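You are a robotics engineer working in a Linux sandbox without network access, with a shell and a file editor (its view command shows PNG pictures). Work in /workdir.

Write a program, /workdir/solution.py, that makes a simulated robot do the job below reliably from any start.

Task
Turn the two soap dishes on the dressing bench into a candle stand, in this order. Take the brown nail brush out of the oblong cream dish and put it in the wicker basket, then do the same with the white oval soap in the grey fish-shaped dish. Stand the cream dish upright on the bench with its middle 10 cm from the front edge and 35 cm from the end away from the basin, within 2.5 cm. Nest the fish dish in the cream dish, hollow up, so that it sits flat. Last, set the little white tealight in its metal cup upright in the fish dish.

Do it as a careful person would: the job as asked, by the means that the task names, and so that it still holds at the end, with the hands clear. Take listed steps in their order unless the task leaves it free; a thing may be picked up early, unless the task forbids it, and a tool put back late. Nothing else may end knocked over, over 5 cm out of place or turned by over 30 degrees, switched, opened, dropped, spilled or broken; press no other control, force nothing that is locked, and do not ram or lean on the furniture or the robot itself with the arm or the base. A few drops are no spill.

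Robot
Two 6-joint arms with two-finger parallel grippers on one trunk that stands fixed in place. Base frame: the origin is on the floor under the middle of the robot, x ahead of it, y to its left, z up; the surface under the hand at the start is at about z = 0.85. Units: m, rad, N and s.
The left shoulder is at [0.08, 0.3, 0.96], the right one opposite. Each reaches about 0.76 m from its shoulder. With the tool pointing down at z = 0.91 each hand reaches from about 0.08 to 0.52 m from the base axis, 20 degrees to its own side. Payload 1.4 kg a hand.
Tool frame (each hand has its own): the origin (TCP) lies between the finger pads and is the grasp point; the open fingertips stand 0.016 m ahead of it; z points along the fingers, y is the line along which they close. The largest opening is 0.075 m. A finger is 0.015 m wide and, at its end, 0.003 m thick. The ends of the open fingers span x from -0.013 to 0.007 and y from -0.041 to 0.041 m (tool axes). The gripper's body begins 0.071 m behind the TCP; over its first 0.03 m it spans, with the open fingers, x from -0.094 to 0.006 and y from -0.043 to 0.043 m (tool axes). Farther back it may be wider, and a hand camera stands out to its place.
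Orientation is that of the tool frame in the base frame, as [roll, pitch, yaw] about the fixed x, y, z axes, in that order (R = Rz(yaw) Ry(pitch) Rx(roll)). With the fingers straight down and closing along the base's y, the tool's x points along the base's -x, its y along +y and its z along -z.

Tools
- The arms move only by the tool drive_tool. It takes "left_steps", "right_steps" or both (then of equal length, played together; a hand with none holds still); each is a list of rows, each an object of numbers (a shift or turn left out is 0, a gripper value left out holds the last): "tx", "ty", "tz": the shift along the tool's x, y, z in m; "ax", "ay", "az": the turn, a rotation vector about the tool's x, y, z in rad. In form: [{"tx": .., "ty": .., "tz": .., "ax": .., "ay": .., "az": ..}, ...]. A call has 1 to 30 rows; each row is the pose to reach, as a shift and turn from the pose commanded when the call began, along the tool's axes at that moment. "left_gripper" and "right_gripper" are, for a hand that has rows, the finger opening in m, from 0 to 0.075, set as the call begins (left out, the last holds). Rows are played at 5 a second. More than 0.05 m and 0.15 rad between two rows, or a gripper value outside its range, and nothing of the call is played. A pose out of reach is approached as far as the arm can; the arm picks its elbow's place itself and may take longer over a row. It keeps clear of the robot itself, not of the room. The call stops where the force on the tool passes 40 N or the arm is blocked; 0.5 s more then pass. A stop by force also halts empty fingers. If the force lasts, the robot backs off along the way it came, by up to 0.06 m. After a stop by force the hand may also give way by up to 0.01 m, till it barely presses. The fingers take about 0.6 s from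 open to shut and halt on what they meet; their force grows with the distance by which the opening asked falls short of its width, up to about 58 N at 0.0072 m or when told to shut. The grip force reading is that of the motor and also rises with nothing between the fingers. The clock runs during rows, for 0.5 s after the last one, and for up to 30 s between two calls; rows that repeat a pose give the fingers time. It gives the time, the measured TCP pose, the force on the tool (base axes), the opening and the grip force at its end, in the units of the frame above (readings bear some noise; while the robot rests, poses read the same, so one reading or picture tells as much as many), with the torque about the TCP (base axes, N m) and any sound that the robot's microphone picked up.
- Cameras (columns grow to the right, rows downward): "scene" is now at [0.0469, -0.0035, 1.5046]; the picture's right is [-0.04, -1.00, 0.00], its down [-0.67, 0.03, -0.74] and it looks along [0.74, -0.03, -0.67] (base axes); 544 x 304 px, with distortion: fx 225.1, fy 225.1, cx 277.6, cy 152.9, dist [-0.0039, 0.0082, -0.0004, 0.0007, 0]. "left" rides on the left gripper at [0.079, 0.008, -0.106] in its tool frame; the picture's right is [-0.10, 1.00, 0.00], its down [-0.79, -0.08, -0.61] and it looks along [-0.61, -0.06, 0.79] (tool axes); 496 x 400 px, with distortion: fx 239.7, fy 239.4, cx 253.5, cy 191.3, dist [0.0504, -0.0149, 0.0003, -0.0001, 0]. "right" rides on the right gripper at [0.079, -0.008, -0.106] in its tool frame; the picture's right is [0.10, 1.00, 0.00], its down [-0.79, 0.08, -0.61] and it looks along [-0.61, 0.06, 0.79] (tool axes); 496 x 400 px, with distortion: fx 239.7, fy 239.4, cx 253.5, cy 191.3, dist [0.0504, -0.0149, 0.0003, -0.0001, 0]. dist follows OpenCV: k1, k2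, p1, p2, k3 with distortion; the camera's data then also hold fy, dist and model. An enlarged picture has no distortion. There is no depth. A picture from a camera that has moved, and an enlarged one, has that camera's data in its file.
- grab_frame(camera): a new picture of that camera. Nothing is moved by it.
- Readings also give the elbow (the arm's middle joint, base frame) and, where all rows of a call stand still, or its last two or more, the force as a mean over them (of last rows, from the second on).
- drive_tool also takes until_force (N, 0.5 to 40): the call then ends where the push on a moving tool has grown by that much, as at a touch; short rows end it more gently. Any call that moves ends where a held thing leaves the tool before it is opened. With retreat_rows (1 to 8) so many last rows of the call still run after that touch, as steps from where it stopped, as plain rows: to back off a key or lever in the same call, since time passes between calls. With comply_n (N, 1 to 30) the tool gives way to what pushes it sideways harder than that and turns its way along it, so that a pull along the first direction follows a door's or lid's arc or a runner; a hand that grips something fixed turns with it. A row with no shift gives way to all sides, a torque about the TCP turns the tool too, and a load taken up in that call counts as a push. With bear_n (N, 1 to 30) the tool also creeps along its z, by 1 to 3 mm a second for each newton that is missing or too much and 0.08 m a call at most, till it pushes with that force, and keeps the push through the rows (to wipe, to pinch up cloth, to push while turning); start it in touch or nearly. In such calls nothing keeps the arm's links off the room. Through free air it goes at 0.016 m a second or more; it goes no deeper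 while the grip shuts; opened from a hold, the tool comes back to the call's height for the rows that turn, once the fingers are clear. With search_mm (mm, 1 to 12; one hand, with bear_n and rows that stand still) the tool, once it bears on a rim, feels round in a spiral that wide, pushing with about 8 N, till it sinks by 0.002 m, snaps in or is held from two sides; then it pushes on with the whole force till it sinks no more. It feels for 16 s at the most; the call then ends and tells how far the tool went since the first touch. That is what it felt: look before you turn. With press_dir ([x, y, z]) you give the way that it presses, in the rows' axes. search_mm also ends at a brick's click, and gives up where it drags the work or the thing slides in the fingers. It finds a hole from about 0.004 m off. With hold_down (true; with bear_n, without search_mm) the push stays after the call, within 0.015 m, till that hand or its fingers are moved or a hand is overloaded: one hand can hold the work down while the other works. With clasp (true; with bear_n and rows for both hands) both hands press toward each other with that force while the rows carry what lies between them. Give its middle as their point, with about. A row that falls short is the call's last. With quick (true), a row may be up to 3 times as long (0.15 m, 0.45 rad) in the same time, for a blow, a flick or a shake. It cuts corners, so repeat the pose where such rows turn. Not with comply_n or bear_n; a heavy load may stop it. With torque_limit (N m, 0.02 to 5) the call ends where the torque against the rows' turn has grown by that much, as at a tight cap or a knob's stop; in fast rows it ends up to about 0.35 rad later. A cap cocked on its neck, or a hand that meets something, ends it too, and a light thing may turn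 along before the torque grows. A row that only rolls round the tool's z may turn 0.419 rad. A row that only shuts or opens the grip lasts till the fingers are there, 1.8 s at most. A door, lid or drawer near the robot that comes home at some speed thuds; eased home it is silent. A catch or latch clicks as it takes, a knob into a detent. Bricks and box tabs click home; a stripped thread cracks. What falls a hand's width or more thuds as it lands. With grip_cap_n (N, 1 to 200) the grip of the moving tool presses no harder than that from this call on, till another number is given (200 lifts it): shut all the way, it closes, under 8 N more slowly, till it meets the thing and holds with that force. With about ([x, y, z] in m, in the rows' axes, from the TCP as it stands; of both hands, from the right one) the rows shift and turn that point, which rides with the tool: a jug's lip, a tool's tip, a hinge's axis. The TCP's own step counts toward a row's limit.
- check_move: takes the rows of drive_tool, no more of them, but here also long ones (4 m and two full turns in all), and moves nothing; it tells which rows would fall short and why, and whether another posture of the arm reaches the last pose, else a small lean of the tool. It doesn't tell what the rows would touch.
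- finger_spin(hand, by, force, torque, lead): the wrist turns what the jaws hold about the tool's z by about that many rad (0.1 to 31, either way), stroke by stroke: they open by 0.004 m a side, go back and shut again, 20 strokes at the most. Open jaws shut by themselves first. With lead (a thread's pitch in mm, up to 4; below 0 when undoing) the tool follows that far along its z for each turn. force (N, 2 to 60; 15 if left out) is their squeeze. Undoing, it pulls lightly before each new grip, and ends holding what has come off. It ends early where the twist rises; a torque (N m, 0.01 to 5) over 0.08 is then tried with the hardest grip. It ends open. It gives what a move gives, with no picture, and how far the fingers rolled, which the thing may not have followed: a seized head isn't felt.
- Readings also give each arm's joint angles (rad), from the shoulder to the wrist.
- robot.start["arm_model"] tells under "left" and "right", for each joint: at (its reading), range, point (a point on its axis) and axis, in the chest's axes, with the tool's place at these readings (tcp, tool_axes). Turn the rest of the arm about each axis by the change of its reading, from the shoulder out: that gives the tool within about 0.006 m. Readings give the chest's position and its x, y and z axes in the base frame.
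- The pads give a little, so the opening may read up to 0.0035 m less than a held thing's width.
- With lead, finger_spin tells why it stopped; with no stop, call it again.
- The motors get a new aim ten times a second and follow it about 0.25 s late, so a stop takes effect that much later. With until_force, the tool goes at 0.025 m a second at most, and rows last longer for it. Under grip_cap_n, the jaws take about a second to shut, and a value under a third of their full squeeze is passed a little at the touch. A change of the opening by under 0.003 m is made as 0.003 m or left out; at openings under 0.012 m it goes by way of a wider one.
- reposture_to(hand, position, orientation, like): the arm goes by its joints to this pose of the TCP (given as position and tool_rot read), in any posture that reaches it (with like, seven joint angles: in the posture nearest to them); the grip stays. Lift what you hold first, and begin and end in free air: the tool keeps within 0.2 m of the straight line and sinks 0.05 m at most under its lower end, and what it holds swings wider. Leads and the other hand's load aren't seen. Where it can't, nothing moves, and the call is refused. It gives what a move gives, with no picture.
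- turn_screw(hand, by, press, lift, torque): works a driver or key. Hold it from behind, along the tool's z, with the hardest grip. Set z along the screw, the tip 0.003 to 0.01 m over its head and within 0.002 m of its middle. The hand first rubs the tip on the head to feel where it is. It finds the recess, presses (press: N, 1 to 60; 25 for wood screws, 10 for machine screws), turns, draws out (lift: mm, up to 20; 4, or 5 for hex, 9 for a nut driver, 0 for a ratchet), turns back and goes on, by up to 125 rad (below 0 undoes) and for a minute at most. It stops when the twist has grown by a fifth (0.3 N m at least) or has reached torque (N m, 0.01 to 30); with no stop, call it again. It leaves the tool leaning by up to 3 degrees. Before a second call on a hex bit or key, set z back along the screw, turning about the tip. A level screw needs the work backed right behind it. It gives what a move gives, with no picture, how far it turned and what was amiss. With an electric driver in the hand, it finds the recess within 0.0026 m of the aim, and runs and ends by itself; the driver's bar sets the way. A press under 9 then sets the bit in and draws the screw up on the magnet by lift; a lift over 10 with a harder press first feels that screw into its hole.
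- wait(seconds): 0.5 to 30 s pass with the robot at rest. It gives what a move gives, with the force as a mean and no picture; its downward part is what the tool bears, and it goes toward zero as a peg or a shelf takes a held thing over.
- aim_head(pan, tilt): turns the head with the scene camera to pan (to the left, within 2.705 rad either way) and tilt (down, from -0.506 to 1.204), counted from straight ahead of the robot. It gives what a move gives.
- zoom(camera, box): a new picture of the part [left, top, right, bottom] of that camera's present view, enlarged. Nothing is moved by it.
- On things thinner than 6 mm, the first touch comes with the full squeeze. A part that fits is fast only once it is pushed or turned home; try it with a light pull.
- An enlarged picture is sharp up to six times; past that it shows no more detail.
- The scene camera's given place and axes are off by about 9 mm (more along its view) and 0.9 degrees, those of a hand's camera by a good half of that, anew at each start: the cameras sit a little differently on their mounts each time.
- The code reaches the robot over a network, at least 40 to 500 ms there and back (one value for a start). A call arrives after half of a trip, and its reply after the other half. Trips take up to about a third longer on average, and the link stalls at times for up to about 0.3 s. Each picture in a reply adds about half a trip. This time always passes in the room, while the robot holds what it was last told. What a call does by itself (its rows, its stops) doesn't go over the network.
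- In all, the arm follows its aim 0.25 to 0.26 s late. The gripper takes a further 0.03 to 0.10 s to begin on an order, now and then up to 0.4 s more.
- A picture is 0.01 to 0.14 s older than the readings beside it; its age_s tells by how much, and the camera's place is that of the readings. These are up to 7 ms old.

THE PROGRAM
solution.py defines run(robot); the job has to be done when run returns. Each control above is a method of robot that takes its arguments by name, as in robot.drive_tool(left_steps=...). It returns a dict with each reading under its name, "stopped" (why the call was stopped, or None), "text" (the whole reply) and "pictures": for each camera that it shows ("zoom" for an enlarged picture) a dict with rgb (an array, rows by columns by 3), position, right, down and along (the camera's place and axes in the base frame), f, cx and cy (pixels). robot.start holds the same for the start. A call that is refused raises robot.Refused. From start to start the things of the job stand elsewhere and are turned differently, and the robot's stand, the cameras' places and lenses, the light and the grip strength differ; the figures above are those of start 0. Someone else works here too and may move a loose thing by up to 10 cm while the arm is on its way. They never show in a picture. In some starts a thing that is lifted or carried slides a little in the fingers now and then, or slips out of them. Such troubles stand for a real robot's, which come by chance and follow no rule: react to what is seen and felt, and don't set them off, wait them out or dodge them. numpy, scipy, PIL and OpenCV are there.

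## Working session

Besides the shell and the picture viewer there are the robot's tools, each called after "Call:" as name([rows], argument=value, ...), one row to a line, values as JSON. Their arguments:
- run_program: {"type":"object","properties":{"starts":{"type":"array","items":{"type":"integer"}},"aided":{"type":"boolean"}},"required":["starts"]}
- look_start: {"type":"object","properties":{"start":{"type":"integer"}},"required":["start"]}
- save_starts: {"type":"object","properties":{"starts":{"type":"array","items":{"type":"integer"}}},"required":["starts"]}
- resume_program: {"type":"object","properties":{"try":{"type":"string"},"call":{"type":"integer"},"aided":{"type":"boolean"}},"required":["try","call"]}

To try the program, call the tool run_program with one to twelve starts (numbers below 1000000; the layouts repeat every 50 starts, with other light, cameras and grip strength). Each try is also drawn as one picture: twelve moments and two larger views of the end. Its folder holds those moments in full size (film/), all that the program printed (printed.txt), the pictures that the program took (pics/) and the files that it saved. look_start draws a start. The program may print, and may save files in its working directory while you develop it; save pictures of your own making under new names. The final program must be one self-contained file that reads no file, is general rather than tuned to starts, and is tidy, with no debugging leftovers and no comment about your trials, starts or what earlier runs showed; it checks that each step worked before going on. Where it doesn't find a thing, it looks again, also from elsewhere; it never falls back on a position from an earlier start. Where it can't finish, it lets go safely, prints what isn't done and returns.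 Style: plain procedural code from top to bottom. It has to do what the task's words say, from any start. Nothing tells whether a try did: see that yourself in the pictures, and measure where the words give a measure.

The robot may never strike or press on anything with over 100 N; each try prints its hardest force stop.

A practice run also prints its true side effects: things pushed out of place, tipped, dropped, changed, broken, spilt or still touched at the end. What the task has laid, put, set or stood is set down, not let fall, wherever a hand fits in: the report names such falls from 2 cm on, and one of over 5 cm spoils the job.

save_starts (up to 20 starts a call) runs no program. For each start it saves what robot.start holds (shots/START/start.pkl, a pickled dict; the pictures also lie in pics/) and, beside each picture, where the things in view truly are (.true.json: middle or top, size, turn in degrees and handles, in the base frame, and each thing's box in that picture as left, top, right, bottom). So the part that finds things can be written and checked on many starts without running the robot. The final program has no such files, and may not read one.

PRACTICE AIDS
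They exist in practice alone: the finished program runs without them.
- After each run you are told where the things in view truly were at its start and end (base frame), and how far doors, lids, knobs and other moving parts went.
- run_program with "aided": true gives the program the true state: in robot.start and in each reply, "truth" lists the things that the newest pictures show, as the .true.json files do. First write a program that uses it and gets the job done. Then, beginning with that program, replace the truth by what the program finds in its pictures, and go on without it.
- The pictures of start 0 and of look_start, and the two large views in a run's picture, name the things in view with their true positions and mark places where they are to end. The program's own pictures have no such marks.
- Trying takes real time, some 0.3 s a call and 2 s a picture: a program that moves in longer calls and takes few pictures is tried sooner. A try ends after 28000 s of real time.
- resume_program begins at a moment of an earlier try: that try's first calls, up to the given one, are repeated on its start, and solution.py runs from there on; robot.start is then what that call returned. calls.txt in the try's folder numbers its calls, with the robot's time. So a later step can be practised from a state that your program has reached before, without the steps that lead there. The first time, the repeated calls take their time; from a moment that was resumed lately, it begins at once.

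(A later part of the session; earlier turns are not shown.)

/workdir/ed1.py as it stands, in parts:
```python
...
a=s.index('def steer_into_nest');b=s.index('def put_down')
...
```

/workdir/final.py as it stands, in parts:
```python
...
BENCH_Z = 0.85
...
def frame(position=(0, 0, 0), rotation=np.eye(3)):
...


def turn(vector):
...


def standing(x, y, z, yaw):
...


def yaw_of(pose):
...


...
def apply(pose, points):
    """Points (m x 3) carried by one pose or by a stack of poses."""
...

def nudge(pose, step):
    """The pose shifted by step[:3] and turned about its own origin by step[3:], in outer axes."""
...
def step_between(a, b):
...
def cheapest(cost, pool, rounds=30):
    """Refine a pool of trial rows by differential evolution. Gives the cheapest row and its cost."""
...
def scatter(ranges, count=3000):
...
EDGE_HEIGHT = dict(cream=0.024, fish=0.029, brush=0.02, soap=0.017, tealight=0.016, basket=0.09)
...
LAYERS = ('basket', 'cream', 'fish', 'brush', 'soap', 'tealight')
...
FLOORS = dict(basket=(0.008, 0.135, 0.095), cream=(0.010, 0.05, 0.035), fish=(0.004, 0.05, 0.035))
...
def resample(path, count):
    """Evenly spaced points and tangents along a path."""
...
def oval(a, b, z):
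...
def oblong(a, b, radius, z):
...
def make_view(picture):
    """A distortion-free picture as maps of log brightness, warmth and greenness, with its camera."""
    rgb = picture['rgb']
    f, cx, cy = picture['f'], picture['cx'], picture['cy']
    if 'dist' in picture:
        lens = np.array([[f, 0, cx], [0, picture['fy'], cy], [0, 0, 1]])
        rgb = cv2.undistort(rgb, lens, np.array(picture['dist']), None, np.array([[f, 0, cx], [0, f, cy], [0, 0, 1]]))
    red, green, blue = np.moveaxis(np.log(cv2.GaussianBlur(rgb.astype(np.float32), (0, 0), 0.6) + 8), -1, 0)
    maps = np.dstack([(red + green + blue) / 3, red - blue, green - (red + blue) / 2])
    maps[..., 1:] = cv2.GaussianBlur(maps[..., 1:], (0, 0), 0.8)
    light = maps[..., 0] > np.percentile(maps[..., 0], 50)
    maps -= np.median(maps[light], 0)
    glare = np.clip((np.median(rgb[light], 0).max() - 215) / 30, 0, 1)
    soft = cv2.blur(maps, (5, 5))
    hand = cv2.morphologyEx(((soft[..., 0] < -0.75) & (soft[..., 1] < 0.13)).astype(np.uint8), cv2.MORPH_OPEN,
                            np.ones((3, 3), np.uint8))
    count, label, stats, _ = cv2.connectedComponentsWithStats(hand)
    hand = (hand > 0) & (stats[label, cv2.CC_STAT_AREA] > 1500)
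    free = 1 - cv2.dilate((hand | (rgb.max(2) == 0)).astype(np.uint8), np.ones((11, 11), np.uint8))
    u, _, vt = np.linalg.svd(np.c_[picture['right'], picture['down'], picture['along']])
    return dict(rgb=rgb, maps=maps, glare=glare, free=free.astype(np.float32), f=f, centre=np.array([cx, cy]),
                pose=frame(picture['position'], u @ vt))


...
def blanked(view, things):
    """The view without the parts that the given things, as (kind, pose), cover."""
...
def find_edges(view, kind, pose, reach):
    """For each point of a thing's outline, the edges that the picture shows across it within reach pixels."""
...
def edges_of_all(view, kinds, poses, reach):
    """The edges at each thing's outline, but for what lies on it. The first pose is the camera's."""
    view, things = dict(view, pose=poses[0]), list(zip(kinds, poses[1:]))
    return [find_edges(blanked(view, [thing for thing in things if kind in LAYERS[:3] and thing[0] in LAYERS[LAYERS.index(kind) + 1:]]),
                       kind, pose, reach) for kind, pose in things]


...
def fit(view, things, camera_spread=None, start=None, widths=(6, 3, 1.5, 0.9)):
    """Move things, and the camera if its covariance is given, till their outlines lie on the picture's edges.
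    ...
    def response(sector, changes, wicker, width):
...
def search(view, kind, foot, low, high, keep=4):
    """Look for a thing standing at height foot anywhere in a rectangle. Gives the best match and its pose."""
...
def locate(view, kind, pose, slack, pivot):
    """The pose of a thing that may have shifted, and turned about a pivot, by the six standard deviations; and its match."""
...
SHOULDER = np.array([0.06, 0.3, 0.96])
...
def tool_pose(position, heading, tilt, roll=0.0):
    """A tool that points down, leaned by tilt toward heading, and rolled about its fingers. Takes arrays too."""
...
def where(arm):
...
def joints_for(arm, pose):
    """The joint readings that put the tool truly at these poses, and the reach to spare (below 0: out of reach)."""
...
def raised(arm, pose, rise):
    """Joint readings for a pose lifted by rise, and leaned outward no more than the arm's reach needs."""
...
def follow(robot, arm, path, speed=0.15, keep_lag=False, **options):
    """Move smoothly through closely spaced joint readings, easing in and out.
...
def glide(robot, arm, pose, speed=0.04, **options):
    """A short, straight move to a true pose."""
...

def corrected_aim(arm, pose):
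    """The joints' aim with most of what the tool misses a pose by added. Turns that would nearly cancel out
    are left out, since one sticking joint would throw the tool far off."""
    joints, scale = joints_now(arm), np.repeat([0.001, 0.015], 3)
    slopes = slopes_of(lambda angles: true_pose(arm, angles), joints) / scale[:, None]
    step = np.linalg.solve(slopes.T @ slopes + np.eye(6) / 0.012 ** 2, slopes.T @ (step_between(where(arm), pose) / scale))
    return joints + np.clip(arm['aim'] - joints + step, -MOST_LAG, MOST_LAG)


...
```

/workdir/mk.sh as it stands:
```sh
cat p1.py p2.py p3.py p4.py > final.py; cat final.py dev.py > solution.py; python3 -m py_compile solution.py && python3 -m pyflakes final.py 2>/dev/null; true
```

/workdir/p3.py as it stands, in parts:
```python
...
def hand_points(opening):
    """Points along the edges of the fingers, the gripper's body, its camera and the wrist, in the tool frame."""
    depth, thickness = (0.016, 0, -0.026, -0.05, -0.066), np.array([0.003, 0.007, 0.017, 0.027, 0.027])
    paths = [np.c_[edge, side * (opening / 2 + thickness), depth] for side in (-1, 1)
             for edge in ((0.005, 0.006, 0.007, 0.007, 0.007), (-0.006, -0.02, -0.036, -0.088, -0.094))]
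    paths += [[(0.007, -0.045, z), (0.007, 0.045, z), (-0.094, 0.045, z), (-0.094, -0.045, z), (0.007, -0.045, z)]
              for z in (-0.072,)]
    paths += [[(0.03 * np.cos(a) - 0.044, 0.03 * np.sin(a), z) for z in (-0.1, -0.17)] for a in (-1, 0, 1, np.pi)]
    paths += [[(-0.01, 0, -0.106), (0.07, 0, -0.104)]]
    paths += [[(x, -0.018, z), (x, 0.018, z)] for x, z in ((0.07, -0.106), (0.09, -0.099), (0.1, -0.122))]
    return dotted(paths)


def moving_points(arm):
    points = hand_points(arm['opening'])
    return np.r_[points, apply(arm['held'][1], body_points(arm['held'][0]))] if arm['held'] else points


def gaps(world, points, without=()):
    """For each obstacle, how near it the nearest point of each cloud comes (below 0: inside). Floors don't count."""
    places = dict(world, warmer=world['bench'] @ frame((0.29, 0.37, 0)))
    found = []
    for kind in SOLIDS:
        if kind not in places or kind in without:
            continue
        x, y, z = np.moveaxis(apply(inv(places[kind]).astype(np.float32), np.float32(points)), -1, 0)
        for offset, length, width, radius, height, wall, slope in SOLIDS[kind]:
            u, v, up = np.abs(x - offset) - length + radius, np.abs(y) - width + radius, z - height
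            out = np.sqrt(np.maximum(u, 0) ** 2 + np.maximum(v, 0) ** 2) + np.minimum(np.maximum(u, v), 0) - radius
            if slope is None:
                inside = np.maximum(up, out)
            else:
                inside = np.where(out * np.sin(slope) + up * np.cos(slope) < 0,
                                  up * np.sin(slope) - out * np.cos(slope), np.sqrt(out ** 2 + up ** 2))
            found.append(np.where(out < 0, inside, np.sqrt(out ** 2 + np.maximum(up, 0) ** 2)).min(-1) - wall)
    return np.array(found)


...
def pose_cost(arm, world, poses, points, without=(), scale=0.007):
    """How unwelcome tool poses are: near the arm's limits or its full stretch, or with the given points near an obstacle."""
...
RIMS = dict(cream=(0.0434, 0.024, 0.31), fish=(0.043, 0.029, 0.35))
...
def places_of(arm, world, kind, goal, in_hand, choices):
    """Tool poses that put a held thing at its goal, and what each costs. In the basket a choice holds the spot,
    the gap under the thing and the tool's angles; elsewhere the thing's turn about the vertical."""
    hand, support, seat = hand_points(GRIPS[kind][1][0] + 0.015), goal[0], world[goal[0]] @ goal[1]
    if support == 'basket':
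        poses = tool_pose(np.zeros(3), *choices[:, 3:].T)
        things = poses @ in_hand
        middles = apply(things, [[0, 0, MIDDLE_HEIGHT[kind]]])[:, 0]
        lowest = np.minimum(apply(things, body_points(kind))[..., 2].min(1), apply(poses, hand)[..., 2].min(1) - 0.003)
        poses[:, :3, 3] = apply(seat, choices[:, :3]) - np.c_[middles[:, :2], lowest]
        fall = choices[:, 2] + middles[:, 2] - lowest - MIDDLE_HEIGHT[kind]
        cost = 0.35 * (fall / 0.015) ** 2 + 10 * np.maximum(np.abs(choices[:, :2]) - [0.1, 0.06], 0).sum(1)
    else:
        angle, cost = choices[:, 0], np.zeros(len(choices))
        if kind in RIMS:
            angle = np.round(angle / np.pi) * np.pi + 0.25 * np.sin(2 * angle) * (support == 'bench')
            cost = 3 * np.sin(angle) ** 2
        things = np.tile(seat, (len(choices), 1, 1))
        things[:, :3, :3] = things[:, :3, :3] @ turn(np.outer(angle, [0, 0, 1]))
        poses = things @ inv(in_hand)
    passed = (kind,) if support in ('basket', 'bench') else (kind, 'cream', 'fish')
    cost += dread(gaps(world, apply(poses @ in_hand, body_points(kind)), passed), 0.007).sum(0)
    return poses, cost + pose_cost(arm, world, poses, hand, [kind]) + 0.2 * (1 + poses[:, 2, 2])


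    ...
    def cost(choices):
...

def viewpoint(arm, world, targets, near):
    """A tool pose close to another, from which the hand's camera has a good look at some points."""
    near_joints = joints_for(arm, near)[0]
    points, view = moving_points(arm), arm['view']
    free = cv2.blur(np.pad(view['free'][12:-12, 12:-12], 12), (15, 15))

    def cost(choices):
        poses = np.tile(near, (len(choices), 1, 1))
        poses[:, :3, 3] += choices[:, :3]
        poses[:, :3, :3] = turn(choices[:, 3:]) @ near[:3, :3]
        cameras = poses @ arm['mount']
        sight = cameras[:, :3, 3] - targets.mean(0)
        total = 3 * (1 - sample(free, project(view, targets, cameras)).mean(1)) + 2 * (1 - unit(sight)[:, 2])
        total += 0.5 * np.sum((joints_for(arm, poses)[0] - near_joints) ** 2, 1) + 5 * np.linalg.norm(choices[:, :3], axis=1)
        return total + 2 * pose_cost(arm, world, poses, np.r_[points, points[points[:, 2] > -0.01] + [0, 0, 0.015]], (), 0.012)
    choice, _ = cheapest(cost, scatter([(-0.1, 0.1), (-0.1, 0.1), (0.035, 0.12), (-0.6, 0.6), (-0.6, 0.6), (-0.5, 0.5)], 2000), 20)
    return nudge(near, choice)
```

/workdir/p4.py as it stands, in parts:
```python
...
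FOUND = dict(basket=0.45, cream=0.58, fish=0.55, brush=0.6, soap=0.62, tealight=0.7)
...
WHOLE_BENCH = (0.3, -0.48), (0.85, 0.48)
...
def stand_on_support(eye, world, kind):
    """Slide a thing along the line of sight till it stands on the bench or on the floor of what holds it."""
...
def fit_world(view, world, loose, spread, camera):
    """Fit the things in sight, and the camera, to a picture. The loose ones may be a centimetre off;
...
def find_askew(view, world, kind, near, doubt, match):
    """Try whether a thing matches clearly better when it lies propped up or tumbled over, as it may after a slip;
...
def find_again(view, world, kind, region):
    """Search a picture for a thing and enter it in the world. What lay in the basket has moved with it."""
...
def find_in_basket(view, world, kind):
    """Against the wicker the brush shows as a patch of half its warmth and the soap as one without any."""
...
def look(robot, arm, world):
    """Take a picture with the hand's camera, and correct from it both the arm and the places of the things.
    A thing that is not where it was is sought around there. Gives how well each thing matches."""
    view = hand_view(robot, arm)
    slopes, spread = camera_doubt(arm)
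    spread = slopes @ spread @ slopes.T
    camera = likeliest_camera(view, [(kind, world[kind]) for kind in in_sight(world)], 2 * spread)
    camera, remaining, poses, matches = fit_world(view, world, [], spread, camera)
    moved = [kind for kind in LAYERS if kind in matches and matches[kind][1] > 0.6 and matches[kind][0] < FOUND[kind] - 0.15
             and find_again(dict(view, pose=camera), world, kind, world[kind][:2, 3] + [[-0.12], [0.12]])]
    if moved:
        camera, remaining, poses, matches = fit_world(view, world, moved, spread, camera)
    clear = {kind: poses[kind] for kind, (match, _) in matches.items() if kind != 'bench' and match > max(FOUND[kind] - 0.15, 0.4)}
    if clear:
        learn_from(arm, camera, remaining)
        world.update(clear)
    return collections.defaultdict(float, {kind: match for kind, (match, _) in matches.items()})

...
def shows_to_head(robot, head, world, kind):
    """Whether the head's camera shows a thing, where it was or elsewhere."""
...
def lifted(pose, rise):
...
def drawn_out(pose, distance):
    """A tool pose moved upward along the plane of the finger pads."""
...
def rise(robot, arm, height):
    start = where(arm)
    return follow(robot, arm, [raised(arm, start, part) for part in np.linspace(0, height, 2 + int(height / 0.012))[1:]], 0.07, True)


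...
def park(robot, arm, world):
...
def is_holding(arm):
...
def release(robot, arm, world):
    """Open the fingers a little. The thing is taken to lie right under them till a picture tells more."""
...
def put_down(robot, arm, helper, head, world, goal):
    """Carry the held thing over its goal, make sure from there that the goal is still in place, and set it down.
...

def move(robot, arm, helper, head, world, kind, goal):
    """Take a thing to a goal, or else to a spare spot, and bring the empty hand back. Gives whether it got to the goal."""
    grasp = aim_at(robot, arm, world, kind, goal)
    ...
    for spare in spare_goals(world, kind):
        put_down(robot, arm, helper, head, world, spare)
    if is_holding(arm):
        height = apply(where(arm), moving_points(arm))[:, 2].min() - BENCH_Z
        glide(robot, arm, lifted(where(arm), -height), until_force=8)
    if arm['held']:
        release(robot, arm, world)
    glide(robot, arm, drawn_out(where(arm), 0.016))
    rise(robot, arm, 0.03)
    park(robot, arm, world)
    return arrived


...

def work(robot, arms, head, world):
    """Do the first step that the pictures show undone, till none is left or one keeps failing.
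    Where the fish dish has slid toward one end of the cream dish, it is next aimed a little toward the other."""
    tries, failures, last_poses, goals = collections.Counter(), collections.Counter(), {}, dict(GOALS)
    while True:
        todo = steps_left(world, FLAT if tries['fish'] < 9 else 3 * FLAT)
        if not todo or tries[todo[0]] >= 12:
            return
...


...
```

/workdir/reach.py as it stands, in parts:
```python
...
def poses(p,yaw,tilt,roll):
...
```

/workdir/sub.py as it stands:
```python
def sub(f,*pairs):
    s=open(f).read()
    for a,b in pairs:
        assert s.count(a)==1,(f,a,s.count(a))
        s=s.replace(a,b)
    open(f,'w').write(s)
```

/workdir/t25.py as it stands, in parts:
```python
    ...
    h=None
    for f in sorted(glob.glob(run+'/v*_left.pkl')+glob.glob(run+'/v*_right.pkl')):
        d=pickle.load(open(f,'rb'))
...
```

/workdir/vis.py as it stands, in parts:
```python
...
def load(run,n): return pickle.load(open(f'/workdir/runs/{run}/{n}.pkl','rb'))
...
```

```bash
cd /workdir; sed -n '/^\[75 /,/^\[121 /p' runs/044_start742/log.txt | cut -c1-240; echo; sed -n '/^\[73 /,/^\[126 /p' runs/044_start741/log.txt | cut -c1-240; cat runs/044_*/printed.txt
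```

```text
[75 154/297] survey bas(682.0 58.2 850.0 y89) cre(489.8 -78.8 850.0 y-1) fis(492.9 199.7 850.0 y-1) tea(614.9 -143.6 850.0 y-0) ben(383.8 410.0 850.0 y-0) bru(670.4 99.4 859.5 y-2) soa(673.9 -4.6 858.0 y15)
[75 154/297]   inbasket soap True
[75 154/299] MOVE cream right bench [0.1, -0.35] 0.14
[77 162/313] look right tcp (435.9 -129.5 956.8 y158 l153.2) corr [-23.3   3.9   6.4  -0.3  -6.3   1.9] bas 0.76/1 cre 0.73/1 fis 0.60/1 tea 0.96/1 ben 0.15/0
[81 169/327]   find cream False 0.57 
[81 169/327] look right tcp (484.5 -136.4 909.7 y171 l149.2) corr [-0.3 -2.4 -2.8  0.2 -0.2  0.2] bas 0.76/1 cre 0.21/0 tea 0.89/2
[83 175/346]   find cream False 0.58 
[83 175/346] look right tcp (476.6 -75.1 964.0 y153 l138.5) corr [ 0.6 -2.3 -1.1 -0.2 -0.2 -0.2] bas 0.76/2 cre 0.13/0 fis 0.53/2
[83 175/347] PICK cream False 0.0262
[91 189/384]   find cream True 0.87 (490.8 16.4 850.0 y2 l0.0)
[91 189/384] survey bas(682.0 58.2 850.0 y89) cre(491.0 16.5 850.0 y2) fis(492.8 199.8 850.0 y-0) tea(614.9 -143.7 850.0 y0) ben(383.8 410.0 850.0 y-0) bru(670.4 99.4 859.5 y-2) soa(673.9 -4.6 858.0 y15)
[91 189/386] MOVE cream left bench [0.1, -0.35] 0.19
[95 206/423] look left tcp (470.5 5.6 970.3 y-164 l138.8) corr [ 0.6  2.4  2.4 -0.1  0.   0.3] bas 0.74/1 cre 0.73/1 tea 0.93/1
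[99 213/438] look left tcp (481.4 67.7 915.7 y-172 l152.1) corr [-1.3 -1.8  1.  -0.2  0.2 -0.5] bas 0.45/1 cre 0.58/1 fis 0.65/1 tea 0.70/1
[102 221/455] down left True (485.4 62.1 879.1 y-172 l152.5) miss [-0.5 -0.  -1.2  0.1 -0.1  0. ] lag [-0.9 -0.7 -6.9] F [0.2, 0.6, 1.9]
[103 223/460] shut 0.0036 36.9
[103 223/460] PICK cream True 0.0036
[105 225/467] look left tcp (477.4 66.2 882.5 y-172 l154.6) corr [-1.4  2.2  0.6  0.1  0.1  0.3] bas 0.63/0 fis 0.41/1 tea 0.81/1
[105 225/467]     held 0.62 [-1.5  1.1 -0.5 -0.9 -0.3 -0. ] (483.5 23.4 853.1 y2 l2.6) 
[108 231/484] look left tcp (470.6 105.7 910.3 y-173 l152.9) corr [ 0.2 -0.6  0.1 -0.2 -0.3 -0.3] bas 0.66/0 fis 0.77/1 tea 0.77/1
[108 231/484]     held 0.62 [ 0.1  0.4 -0.3 -0.4  0.   0.1] (475.8 62.5 882.1 y1 l1.2) 
[110 236/494] down left True (475.4 102.9 879.4 y-172 l151.9) miss [ 0.2  1.   0.9 -0.2 -0.1 -0. ] lag [ 4.9 -3.4  0.8] F [-0.4, -0.2, 0.2]
[111 237/497] RELEASE 0.0174
[121 254/523] survey bas(682.0 58.2 850.0 y89) fis(492.9 199.8 850.0 y-1) tea(614.8 -143.7 850.0 y0) ben(383.8 410.0 850.0 y-0) bru(670.4 99.4 859.5 y-2) soa(673.9 -4.6 858.0 y15) cre(480.8 58.1 850.0 y1)

[73 146/289] survey bas(648.2 51.1 850.0 y89) cre(456.3 -85.8 850.0 y179) fis(460.2 193.2 850.0 y-1) tea(524.4 -239.9 850.0 y0) ben(352.2 406.0 850.0 y-1) bru(633.0 109.7 859.5 y179) soa(635.7 12.5 858.0 y-178)
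[73 146/289]   inbasket soap True
[73 146/290] MOVE cream right bench [0.1, -0.35] 0.12
[75 155/303] look right tcp (437.2 -141.2 950.9 y173 l157.8) corr [-6.7 -8.3  2.7  0.  -2.3  1.9] bas 0.73/1 cre 0.69/1 fis 0.43/1 tea 0.94/1
[79 162/314] look right tcp (451.9 -138.7 913.9 y174 l155.8) corr [-0.9  1.1 -0.1  0.1  0.   0.1] bas 0.78/0 cre 0.65/0 tea 0.92/0
[81 166/321] down right True (451.9 -131.4 879.4 y174 l156.1) miss [-0.4 -0.4 -1.5 -0.1  0.2  0.1] lag [-1.1  1.3 -4.9] F [-1.3, -0.6, 0.3]
[82 168/325] shut 0.0034 38.2
[82 168/325] PICK cream True 0.0034
[84 170/330] look right tcp (446.2 -133.6 884.0 y174 l158.2) corr [ 0.1 -0.6 -0.3 -0.   0.  -0.2] bas 0.77/1 tea 0.91/0
[84 170/330]     held 0.62 [-0.7 -1.2 -3.1  0.6 -0.6 -0.5] (449.3 -91.0 856.7 y179 l2.2) 
[85 173/337] !! drive_tool stopped in row 6 (right hand): the held thing left the tool; the commanded pose is now the measured one []
[85 173/337] PUT FAILED 0.0
[86 174/340] RELEASE 0.014
[94 185/369]   find cream True 0.82 (453.1 -128.4 850.0 y15 l0.0)
[94 185/369] survey bas(648.2 51.1 850.0 y89) fis(460.4 193.2 850.0 y-0) tea(524.4 -239.9 850.0 y0) ben(352.2 406.0 850.0 y-1) bru(633.0 109.7 859.5 y179) soa(635.7 12.5 858.0 y-178) cre(453.2 -128.4 850.0 y15)
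[94 185/370] MOVE cream left bench [0.1, -0.35] 0.18
[98 201/406] look left tcp (397.8 -45.8 939.4 y-132 l163.2) corr [0.9 2.7 0.4 0.2 0.4 0.1] bas 0.71/0 tea 0.95/1 ben 0.76/0 cre 0.78/1
[102 208/426]   find cream False 0.41 
[102 208/426] look left tcp (433.5 -80.3 918.6 y-160 l155.2) corr [-1.4 -1.5  2.8  0.1  0.1  0.1] bas 0.28/0 tea 0.70/3 cre 0.12/0
[104 214/440]   ASKEW cream True 0.58 (427.5 -209.2 863.5 y19 l4.8)
[104 214/440]   find cream True 0.45 (427.5 -209.2 863.5 y19 l4.8)
[104 214/440] look left tcp (419.3 -80.1 959.9 y-146 l153.8) corr [-1.  -0.1  0.  -0.1  0.  -0.5] bas 0.11/0 fis 0.36/0 tea 0.81/1 ben 0.20/0 cre 0.65/84
[108 223/461]   find cream False 0.50 
[108 223/461]   find tealight False 0.00 
[108 223/461] look left tcp (403.9 -163.8 927.8 y-148 l131.1) corr [ 1.4  0.7  0.9 -0.3  0.1 -0.2] bas 0.66/2 tea 0.48/0 cre 0.32/0
[114 235/486] down left True (406.4 -169.4 893.3 y-148 l130.9) miss [-0.3  0.7 -3.1  0.5  0.1 -0. ] lag [1.4 1.1 7.5] F [-0.1, 1.0, -1.1]
[115 237/490] shut 0.0 14.6
[116 239/493] RELEASE 0.014
[116 239/493] PICK cream False 0.014
[126 258/538] survey bas(648.2 51.1 850.0 y89) fis(460.2 193.2 850.0 y-1) tea(524.6 -240.0 850.0 y0) ben(352.2 406.0 850.0 y-1) bru(633.0 109.7 859.5 y179) soa(635.7 12.5 858.0 y-178) cre(440.7 -214.3 850.0 y17)
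```

```bash
cd /workdir; export OMP_NUM_THREADS=1 OPENBLAS_NUM_THREADS=1; cp final.py old/final_044.py; python3 - <<'E'
from sub import sub
sub('p3.py',
("""        cost = 0.35 * (fall / 0.015) ** 2 + 10 * np.maximum(np.abs(choices[:, :2]) - [0.1, 0.06], 0).sum(1)
""","""        cost = 0.35 * (fall / 0.015) ** 2 + 120 * np.maximum(fall - 0.014, 0)
        cost += 10 * np.maximum(np.abs(choices[:, :2]) - [0.1, 0.06], 0).sum(1)
"""),
("""    paths += [[(0.007, -0.045, z), (0.007, 0.045, z), (-0.094, 0.045, z), (-0.094, -0.045, z), (0.007, -0.045, z)]
              for z in (-0.072,)]
""","""    paths += [np.c_[[0.007, 0.007, -0.094, -0.094, 0.007], [-0.045, 0.045, 0.045, -0.045, -0.045], np.full(5, -0.072)]]
"""))
sub('p4.py',
("""def move(robot, arm, helper, head, world, kind, goal):
""","""def withdraw(robot, arm, world):
    \"\"\"Lower whatever is still in the hand till it rests, let go, and bring the hand back.\"\"\"
    if is_holding(arm):
        height = apply(where(arm), moving_points(arm))[:, 2].min() - BENCH_Z
        glide(robot, arm, lifted(where(arm), -height), until_force=8)
    if arm['held']:
        release(robot, arm, world)
    glide(robot, arm, drawn_out(where(arm), 0.016))
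    rise(robot, arm, 0.03)
    park(robot, arm, world)


def move(robot, arm, helper, head, world, kind, goal):
"""),
("""        put_down(robot, arm, helper, head, world, spare)
    if is_holding(arm):
        height = apply(where(arm), moving_points(arm))[:, 2].min() - BENCH_Z
        glide(robot, arm, lifted(where(arm), -height), until_force=8)
    if arm['held']:
        release(robot, arm, world)
    glide(robot, arm, drawn_out(where(arm), 0.016))
    rise(robot, arm, 0.03)
    park(robot, arm, world)
    return arrived
""","""        put_down(robot, arm, helper, head, world, spare)
    withdraw(robot, arm, world)
    return arrived
"""),
("""        work(robot, arms, head, world)
    for kind""","""        try:
            work(robot, arms, head, world)
        except robot.Refused as refusal:
            print('The robot refused a call:', refusal)
            for arm in arms:
                withdraw(robot, arm, world)
    for kind"""))
s=open('p1.py').read()
if not s.startswith('"""'):
    open('p1.py','w').write('''"""Turn the two soap dishes on the dressing bench into a candle stand.

The things are found by fitting their outlines to the head camera's pictures. A hand's camera then corrects both
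the arm and the thing's place before each grasp and each setting down. After every move the bench is looked over
again, and the first step that is not done is the next one taken.
"""
'''+s)
E
sh mk.sh; python3 - <<'E'
import ast,re,collections
s=open('/workdir/final.py').read();t=ast.parse(s)
names=collections.Counter(n.id for n in ast.walk(t) if isinstance(n,ast.Name) and isinstance(n.ctx,ast.Load))
for n in t.body:
    d=[n.name] if isinstance(n,ast.FunctionDef) else [x.id for a in getattr(n,'targets',[]) for x in ast.walk(a) if isinstance(x,ast.Name)]
    for k in d:
        if not names[k]: print('unused global',k)
for f in ast.walk(t):
    if isinstance(f,ast.FunctionDef):
        L={n.id for n in ast.walk(f) if isinstance(n,ast.Name) and isinstance(n.ctx,ast.Load)}
        S={n.id for n in ast.walk(f) if isinstance(n,ast.Name) and isinstance(n.ctx,ast.Store)}|{a.arg for a in f.args.args}
        u=S-L-{'_'}
        if u: print('unused in',f.name,u)
for i,l in enumerate(s.split('\n'),1):
    if len(l)>128: print(i,len(l),l)
print(len(s.split('\n')),[l for l in s.split('\n') if re.search(r'truth|open\(|pickle|trial|print\(',l)])
E
```

```text
unused global run
unused in make_view {'count'}
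125 130                  fish=[[oval(0.038, 0.027, 0), oval(0.067, 0.0445, 0.029)], [oblong(0.012, 0.024, 0.004, 0.022) - [0.078, 0, 0]]],
285 136     return [find_edges(blanked(view, [thing for thing in things if kind in LAYERS[:3] and thing[0] in LAYERS[LAYERS.index(kind) + 1:]]),
438 131     swing, camera_swing = (np.block([[np.eye(3), np.cross(each[:3, 3] - pivot, np.eye(3))], [np.zeros((3, 3)), np.eye(3)]]) * slack
877 131     choice, _ = cheapest(cost, scatter([(-0.1, 0.1), (-0.1, 0.1), (0.035, 0.12), (-0.6, 0.6), (-0.6, 0.6), (-0.5, 0.5)], 2000), 20)
1030 131     clear = {kind: poses[kind] for kind, (match, _) in matches.items() if kind != 'bench' and match > max(FOUND[kind] - 0.15, 0.4)}
1067 130     (_, cream), [(cream_match, _)], _ = fit(blanked(view, [('fish', fish)]), [('cream', world['cream'], sliding('cream', 0.003))])
1082 135     return fit_world(view, world, [], None, view['pose'])[3][kind][0] > FOUND[kind] - 0.1 or find_again(view, world, kind, WHOLE_BENCH)
1163 133     return follow(robot, arm, [raised(arm, start, part) for part in np.linspace(0, height, 2 + int(height / 0.012))[1:]], 0.07, True)
1187 134     return match < FOUND[kind] + 0.05 and find_askew(arm['view'], world, kind, world[kind], [0.004] * 3, match) or match > least_match
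1294 135         if look(robot, arm, world)[support] < 0.3 and support in ('basket', 'fish') and not shows_to_head(robot, head, world, support):
1339 129     arrived = grip(robot, arm, world, kind, grasp) and rise(robot, arm, 0.02) and put_down(robot, arm, helper, head, world, goal)
1429 132         if kind not in in_sight(world) and not find_in_basket(view, world, kind) and not find_again(view, world, kind, WHOLE_BENCH):
1456 ['    """Refine a pool of trial rows by differential evolution. Gives the cheapest row and its cost."""', '        trial = np.clip(a + (b - c) * random.uniform(0, 0.9, (160, 1)) ** 2', '        pool, costs = np.r_[pool[keep], trial], np.r_[costs[keep], cost(trial)]', "        trial = dict(world, cream=standing(*world['fish'][:2, 3], BENCH_Z, yaw_of(world['fish'])))", "        stand_on_support(view['pose'][:3, 3], trial, 'fish')", "        if fit_world(view, trial, LAYERS, None, view['pose'])[3]['cream'][0] > 0.5:", '            world.update(trial)', "            print('Not done as asked, since it slipped and fell in:', STEPS[kind])", "            print('The robot refused a call:', refusal)", "        print('Not done:', STEPS[kind])"]
```

```bash
cd /workdir; for f in p1.py p2.py p3.py p4.py; do awk -v f=$f 'length>120{print f":"NR": "$0}' $f; done
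```

```text
p1.py:123:                  soap=[[oval(0.032 * np.sin(a), 0.023 * np.sin(a), 0.0165 * (1 - np.cos(a))) for a in (0.4, 1, 1.57, 2.3)]],
p1.py:125:                  fish=[[oval(0.038, 0.027, 0), oval(0.067, 0.0445, 0.029)], [oblong(0.012, 0.024, 0.004, 0.022) - [0.078, 0, 0]]],
p1.py:128:     return [np.concatenate([resample(ring, 12 if kind in ('soap', 'tealight') else 24)[0] for ring in part]) for part in parts]
p1.py:285:     return [find_edges(blanked(view, [thing for thing in things if kind in LAYERS[:3] and thing[0] in LAYERS[LAYERS.index(kind) + 1:]]),
p1.py:300:     spreads = [np.zeros((6, 6)) if camera_spread is None else camera_spread] + [slack @ slack.T for _, _, slack in things]
p1.py:429:         local = (np.array(points) - view['pose'][:3, 3] - steps[:, None, :3]) @ turn(steps[:, 3:]) @ view['pose'][:3, :3]
p1.py:432:         return 0.4 * np.sum(draws ** 2, 1) - sum(response(*key)[row, column] for key, row, column in zip(keys, rows, columns))
p1.py:437:     """The pose of a thing that may have shifted, and turned about a pivot, by the six standard deviations; and its match."""
p1.py:438:     swing, camera_swing = (np.block([[np.eye(3), np.cross(each[:3, 3] - pivot, np.eye(3))], [np.zeros((3, 3)), np.eye(3)]]) * slack
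p1.py:442:     for start in [pose, likeliest] + [nudge(pose, swing @ draw) for draw in np.random.default_rng(3).normal(0, 0.5, (12, 6))]:
p1.py:460:     """For each row of a slope map, the step that shows along most of a straight line through it, and the line's slant."""
p2.py:6: JOINT_POINTS = np.array([[0, 0, 0], [0.02, 0, 0], [0.02, 0, 0.264], [-0.04, 0, 0.509], [-0.04, 0, 0.5829], [-0.04, 0, 0.5829]])
p2.py:63:     arm['read'] = frame(reading[name + '_position'], Rotation.from_euler('xyz', reading[name + '_tool_rot']).as_matrix())
p2.py:150:     step = np.linalg.solve(slopes.T @ slopes + np.eye(6) / 0.012 ** 2, slopes.T @ (step_between(where(arm), pose) / scale))
p3.py:67:     """How unwelcome tool poses are: near the arm's limits or its full stretch, or with the given points near an obstacle."""
p3.py:93:     up, down = ([raised(arm, pose, height) for height in np.arange(0, rise, 0.012)] for pose, rise in zip((start, end), rises))
p3.py:106:              cream=(0.026, [0.003], 0.0026, 40), fish=(0.026, [0.003], 0.0026, 40), tealight=(0.066, [0.038], 0.008, 10))
p3.py:198:         total += 0.5 * np.sum((joints_for(arm, poses)[0] - near_joints) ** 2, 1) + 5 * np.linalg.norm(choices[:, :3], axis=1)
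p3.py:199:         return total + 2 * pose_cost(arm, world, poses, np.r_[points, points[points[:, 2] > -0.01] + [0, 0, 0.015]], (), 0.012)
p3.py:200:     choice, _ = cheapest(cost, scatter([(-0.1, 0.1), (-0.1, 0.1), (0.035, 0.12), (-0.6, 0.6), (-0.6, 0.6), (-0.5, 0.5)], 2000), 20)
p4.py:54:             pose, better = locate(view, kind, pose, np.r_[doubt, 0.2, 0.2, 0.15], apply(pose, [[0, 0, EDGE_HEIGHT[kind]]])[0])
p4.py:70:     contents = {other: inv(world[kind]) @ world[other] for other in LAYERS if kind == 'basket' and lies_in(world, other, kind)}
p4.py:106:         pose, match = locate(view, kind, in_hand, [0.004, 0.0015, 0.004, 0.1 if kind in RIMS else 0.03, 0.1, 0.05], np.zeros(3))
p4.py:117:     poses, [(match, _)], _ = fit(view, [('fingers', np.eye(4), np.zeros((6, 6)))], np.diag(np.repeat([0.005, 0.007], 3) ** 2),
p4.py:148:     moved = [kind for kind in LAYERS if kind in matches and matches[kind][1] > 0.6 and matches[kind][0] < FOUND[kind] - 0.15
p4.py:152:     clear = {kind: poses[kind] for kind, (match, _) in matches.items() if kind != 'bench' and match > max(FOUND[kind] - 0.15, 0.4)}
p4.py:189:     (_, cream), [(cream_match, _)], _ = fit(blanked(view, [('fish', fish)]), [('cream', world['cream'], sliding('cream', 0.003))])
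p4.py:204:     return fit_world(view, world, [], None, view['pose'])[3][kind][0] > FOUND[kind] - 0.1 or find_again(view, world, kind, WHOLE_BENCH)
p4.py:285:     return follow(robot, arm, [raised(arm, start, part) for part in np.linspace(0, height, 2 + int(height / 0.012))[1:]], 0.07, True)
p4.py:309:     return match < FOUND[kind] + 0.05 and find_askew(arm['view'], world, kind, world[kind], [0.004] * 3, match) or match > least_match
p4.py:416:         if look(robot, arm, world)[support] < 0.3 and support in ('basket', 'fish') and not shows_to_head(robot, head, world, support):
p4.py:459:     """Take a thing to a goal, or else to a spare spot, and bring the empty hand back. Gives whether it got to the goal."""
p4.py:461:     arrived = grip(robot, arm, world, kind, grasp) and rise(robot, arm, 0.02) and put_down(robot, arm, helper, head, world, goal)
p4.py:474:         near = tool_pose((np.clip(x - 0.05, 0.4, 0.62), y, BENCH_Z + 0.1), np.arctan2(y - SHOULDER[1] * arm['side'], x), 0.7)
p4.py:551:         if kind not in in_sight(world) and not find_in_basket(view, world, kind) and not find_again(view, world, kind, WHOLE_BENCH):
```

```bash
cd /workdir; export OMP_NUM_THREADS=1 OPENBLAS_NUM_THREADS=1; cp final.py old/final_pre_tidy.py; python3 - <<'E'
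from sub import sub
sub('p1.py',
("""                 soap=[[oval(0.032 * np.sin(a), 0.023 * np.sin(a), 0.0165 * (1 - np.cos(a))) for a in (0.4, 1, 1.57, 2.3)]],
""","""                 soap=[[oval(0.032 * np.sin(a), 0.023 * np.sin(a), 0.0165 * (1 - np.cos(a)))
                        for a in (0.4, 1, 1.57, 2.3)]],
"""),
("""oval(0.067, 0.0445, 0.029)], [oblong(""","""oval(0.067, 0.0445, 0.029)],
                       [oblong("""),
("""    return [np.concatenate([resample(ring, 12 if kind in ('soap', 'tealight') else 24)[0] for ring in part]) for part in parts]
""","""    count = 12 if kind in ('soap', 'tealight') else 24
    return [np.concatenate([resample(ring, count)[0] for ring in part]) for part in parts]
"""),
("""    view, things = dict(view, pose=poses[0]), list(zip(kinds, poses[1:]))
    return [find_edges(blanked(view, [thing for thing in things if kind in LAYERS[:3] and thing[0] in LAYERS[LAYERS.index(kind) + 1:]]),
                       kind, pose, reach) for kind, pose in things]
""","""    view, things, found = dict(view, pose=poses[0]), list(zip(kinds, poses[1:])), []
    for kind, pose in things:
        above = LAYERS[LAYERS.index(kind) + 1:] if kind in FLOORS else ()
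        found.append(find_edges(blanked(view, [thing for thing in things if thing[0] in above]), kind, pose, reach))
    return found
"""),
("""    spreads = [np.zeros((6, 6)) if camera_spread is None else camera_spread] + [slack @ slack.T for _, _, slack in things]
""","""    spreads = [np.zeros((6, 6)) if camera_spread is None else camera_spread]
    spreads += [slack @ slack.T for _, _, slack in things]
"""),
("""        local = (np.array(points) - view['pose'][:3, 3] - steps[:, None, :3]) @ turn(steps[:, 3:]) @ view['pose'][:3, :3]
""","""        sights = np.array(points) - view['pose'][:3, 3] - steps[:, None, :3]
        local = sights @ turn(steps[:, 3:]) @ view['pose'][:3, :3]
"""),
("""        return 0.4 * np.sum(draws ** 2, 1) - sum(response(*key)[row, column] for key, row, column in zip(keys, rows, columns))
""","""        hits = sum(response(*key)[row, column] for key, row, column in zip(keys, rows, columns))
        return 0.4 * np.sum(draws ** 2, 1) - hits
"""),
('''    """The pose of a thing that may have shifted, and turned about a pivot, by the six standard deviations; and its match."""
    swing, camera_swing = (np.block([[np.eye(3), np.cross(each[:3, 3] - pivot, np.eye(3))], [np.zeros((3, 3)), np.eye(3)]]) * slack
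                           for each in (pose, view['pose']))
''','''    """The pose and the match of a thing that may have shifted, and turned about a pivot.
    The slack holds the six standard deviations of that."""
    swing, camera_swing = (np.block([[np.eye(3), np.cross(each[:3, 3] - pivot, np.eye(3))],
                                     [np.zeros((3, 3)), np.eye(3)]]) * slack for each in (pose, view['pose']))
'''),
("""    found = []
    for start in [pose, likeliest] + [nudge(pose, swing @ draw) for draw in np.random.default_rng(3).normal(0, 0.5, (12, 6))]:
""","""    draws, found = np.random.default_rng(3).normal(0, 0.5, (12, 6)), []
    for start in [pose, likeliest] + [nudge(pose, swing @ draw) for draw in draws]:
"""),
("For each row of a slope map, the step that shows along most of a straight line through it, and the line's slant.","For each row of a slope map, the step that shows along most of a straight line through it, and its slant."),
("    count, label, stats, _ = cv2.connected","    _, label, stats, _ = cv2.connected"),
("Refine a pool of trial rows by","Refine a pool of candidate rows by"),
("""        trial = np.clip(a + (b - c) * random.uniform(0, 0.9, (160, 1)) ** 2
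""","""        fresh = np.clip(a + (b - c) * random.uniform(0, 0.9, (160, 1)) ** 2
"""),
("np.r_[pool[keep], trial], np.r_[costs[keep], cost(trial)]","np.r_[pool[keep], fresh], np.r_[costs[keep], cost(fresh)]"),
)
sub('p2.py',
("[0.02, 0, 0.264], [-0.04, 0, 0.509], [-0.04","[0.02, 0, 0.264],\n                         [-0.04, 0, 0.509], [-0.04"),
("""    arm['read'] = frame(reading[name + '_position'], Rotation.from_euler('xyz', reading[name + '_tool_rot']).as_matrix())
""","""    rotation = Rotation.from_euler('xyz', reading[name + '_tool_rot']).as_matrix()
    arm['read'] = frame(reading[name + '_position'], rotation)
"""),
("""    step = np.linalg.solve(slopes.T @ slopes + np.eye(6) / 0.012 ** 2, slopes.T @ (step_between(where(arm), pose) / scale))
""","""    miss = step_between(where(arm), pose) / scale
    step = np.linalg.solve(slopes.T @ slopes + np.eye(6) / 0.012 ** 2, slopes.T @ miss)
"""))
sub('p3.py',
("How unwelcome tool poses are: near the arm's limits or its full stretch, or with the given points near an obstacle.","How unwelcome tool poses are: near the arm's limits or full stretch, or with the points near an obstacle."),
("""for height in np.arange(0, rise, 0.012)] for pose, rise in zip((start, end), rises))""","""for height in np.arange(0, rise, 0.012)]
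                for pose, rise in zip((start, end), rises))"""),
(""" fish=(0.026, [0.003], 0.0026, 40), tealight=""",""" fish=(0.026, [0.003], 0.0026, 40),
             tealight="""),
("""    points, view = moving_points(arm), arm['view']
""","""    points, view = moving_points(arm), arm['view']
    points = np.r_[points, points[points[:, 2] > -0.01] + [0, 0, 0.015]]
"""),
("""        total += 0.5 * np.sum((joints_for(arm, poses)[0] - near_joints) ** 2, 1) + 5 * np.linalg.norm(choices[:, :3], axis=1)
        return total + 2 * pose_cost(arm, world, poses, np.r_[points, points[points[:, 2] > -0.01] + [0, 0, 0.015]], (), 0.012)
    choice, _ = cheapest(cost, scatter([(-0.1, 0.1), (-0.1, 0.1), (0.035, 0.12), (-0.6, 0.6), (-0.6, 0.6), (-0.5, 0.5)], 2000), 20)
    return nudge(near, choice)
""","""        total += 0.5 * np.sum((joints_for(arm, poses)[0] - near_joints) ** 2, 1)
        return total + 5 * np.linalg.norm(choices[:, :3], axis=1) + 2 * pose_cost(arm, world, poses, points, (), 0.012)
    ranges = (-0.1, 0.1), (-0.1, 0.1), (0.035, 0.12), (-0.6, 0.6), (-0.6, 0.6), (-0.5, 0.5)
    return nudge(near, cheapest(cost, scatter(ranges, 2000), 20)[0])
"""))
sub('p4.py',
("""            pose, better = locate(view, kind, pose, np.r_[doubt, 0.2, 0.2, 0.15], apply(pose, [[0, 0, EDGE_HEIGHT[kind]]])[0])
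""","""            pivot = apply(pose, [[0, 0, EDGE_HEIGHT[kind]]])[0]
            pose, better = locate(view, kind, pose, np.r_[doubt, 0.2, 0.2, 0.15], pivot)
"""),
("""world[other] for other in LAYERS if kind == 'basket' and""","""world[other] for other in LAYERS
                if kind == 'basket' and"""),
("""        pose, match = locate(view, kind, in_hand, [0.004, 0.0015, 0.004, 0.1 if kind in RIMS else 0.03, 0.1, 0.05], np.zeros(3))
""","""        slack = [0.004, 0.0015, 0.004, 0.1 if kind in RIMS else 0.03, 0.1, 0.05]
        pose, match = locate(view, kind, in_hand, slack, np.zeros(3))
"""),
("""    poses, [(match, _)], _ = fit(view, [('fingers', np.eye(4), np.zeros((6, 6)))], np.diag(np.repeat([0.005, 0.007], 3) ** 2),
                                 widths=(10, 6, 3, 1.5, 1))
""","""    poses, [(match, _)], _ = fit(view, [('fingers', np.eye(4), np.zeros((6, 6)))],
                                 np.diag(np.repeat([0.005, 0.007], 3) ** 2), widths=(10, 6, 3, 1.5, 1))
"""),
("""    moved = [kind for kind in LAYERS if kind in matches and matches[kind][1] > 0.6 and matches[kind][0] < FOUND[kind] - 0.15
""","""    moved = [kind for kind in LAYERS
             if kind in matches and matches[kind][1] > 0.6 and matches[kind][0] < FOUND[kind] - 0.15
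"""),
("""in matches.items() if kind != 'bench' and match >""","""in matches.items()
             if kind != 'bench' and match >"""),
("""fit(blanked(view, [('fish', fish)]), [('cream',""","""fit(blanked(view, [('fish', fish)]),
                                            [('cream',"""),
("""    return fit_world(view, world, [], None, view['pose'])[3][kind][0] > FOUND[kind] - 0.1 or find_again(view, world, kind, WHOLE_BENCH)
""","""    match, _ = fit_world(view, world, [], None, view['pose'])[3][kind]
    return match > FOUND[kind] - 0.1 or find_again(view, world, kind, WHOLE_BENCH)
"""),
("""    start = where(arm)
    return follow(robot, arm, [raised(arm, start, part) for part in np.linspace(0, height, 2 + int(height / 0.012))[1:]], 0.07, True)
""","""    start, parts = where(arm), np.linspace(0, height, 2 + int(height / 0.012))[1:]
    return follow(robot, arm, [raised(arm, start, part) for part in parts], 0.07, True)
"""),
("""    return match < FOUND[kind] + 0.05 and find_askew(arm['view'], world, kind, world[kind], [0.004] * 3, match) or match > least_match
""","""    askew = match < FOUND[kind] + 0.05 and find_askew(arm['view'], world, kind, world[kind], [0.004] * 3, match)
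    return askew or match > least_match
"""),
("""        if look(robot, arm, world)[support] < 0.3 and support in ('basket', 'fish') and not shows_to_head(robot, head, world, support):
""","""        match = look(robot, arm, world)[support]
        if match < 0.3 and support in ('basket', 'fish') and not shows_to_head(robot, head, world, support):
"""),
("Take a thing to a goal, or else to a spare spot, and bring the empty hand back. Gives whether it got to the goal.","Take a thing to a goal, or else to a spare spot, and bring the hand back. Gives whether it got to the goal."),
("""and rise(robot, arm, 0.02) and put_down(""","""and rise(robot, arm, 0.02) \\
        and put_down("""),
("""        near = tool_pose((np.clip(x - 0.05, 0.4, 0.62), y, BENCH_Z + 0.1), np.arctan2(y - SHOULDER[1] * arm['side'], x), 0.7)
""","""        heading = np.arctan2(y - SHOULDER[1] * arm['side'], x)
        near = tool_pose((np.clip(x - 0.05, 0.4, 0.62), y, BENCH_Z + 0.1), heading, 0.7)
"""),
("""not find_in_basket(view, world, kind) and not find_again(view""","""not find_in_basket(view, world, kind) \\
                and not find_again(view"""),
("""        trial = dict(world, cream=standing(*world['fish'][:2, 3], BENCH_Z, yaw_of(world['fish'])))
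        stand_on_support(view['pose'][:3, 3], trial, 'fish')
        if fit_world(view, trial, LAYERS, None, view['pose'])[3]['cream'][0] > 0.5:
            world.update(trial)
""","""        nested = dict(world, cream=standing(*world['fish'][:2, 3], BENCH_Z, yaw_of(world['fish'])))
        stand_on_support(view['pose'][:3, 3], nested, 'fish')
        if fit_world(view, nested, LAYERS, None, view['pose'])[3]['cream'][0] > 0.5:
            world.update(nested)
"""))
E
sh mk.sh; awk 'length>120{print NR": "$0}' final.py; cat > t48.py <<'E'
import pickle,glob,numpy as np
def env(f):
    g={};exec(open(f).read(),g);return g
A,B=env('old/final_pre_tidy.py'),env('final.py')
run='runs/044_start744'
def LV(g,f):
    d=pickle.load(open(f,'rb'));T=d['pose']
    return g['make_view'](dict(rgb=d['rgb'],f=d['f'],cx=d['centre'][0],cy=d['centre'][1],right=T[:3,0],down=T[:3,1],along=T[:3,2],position=T[:3,3])),d
f=sorted(glob.glob(run+'/v*_left.pkl'))[0]
out=[]
for g in A,B:
    v,d=LV(g,f);w=dict(d['world'])
    s=pickle.load(open(f.replace('/v','/s').replace('_left',''),'rb'));arm=dict(s['arms'][0],view=v)
    cam=g['likeliest_camera'](v,[(k,w[k]) for k in w],np.eye(6)*1e-4)
    r=g['fit_world'](v,w,[],np.eye(6)*1e-4,cam)
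    p,m=g['locate'](v,'brush',w['brush'],[0.004]*3+[0.1]*3,w['brush'][:3,3])
    vp=g['viewpoint'](arm,w,g['apply'](w['brush'],g['body_points']('brush')),g['where'](arm))
    out.append(np.r_[cam.ravel(),r[0].ravel(),p.ravel(),m,vp.ravel(),g['corrected_aim'](arm,vp)])
print(np.abs(out[0]-out[1]).max())
E
python3 t48.py
```

```text
0.0
```

```bash
cd /workdir; cp final.py solution.py; cp final.py old/final_045.py; python3 -m py_compile solution.py && md5sum solution.py
```

```text
a4a95dc00385d098a2e27518fc990fd2  solution.py
```

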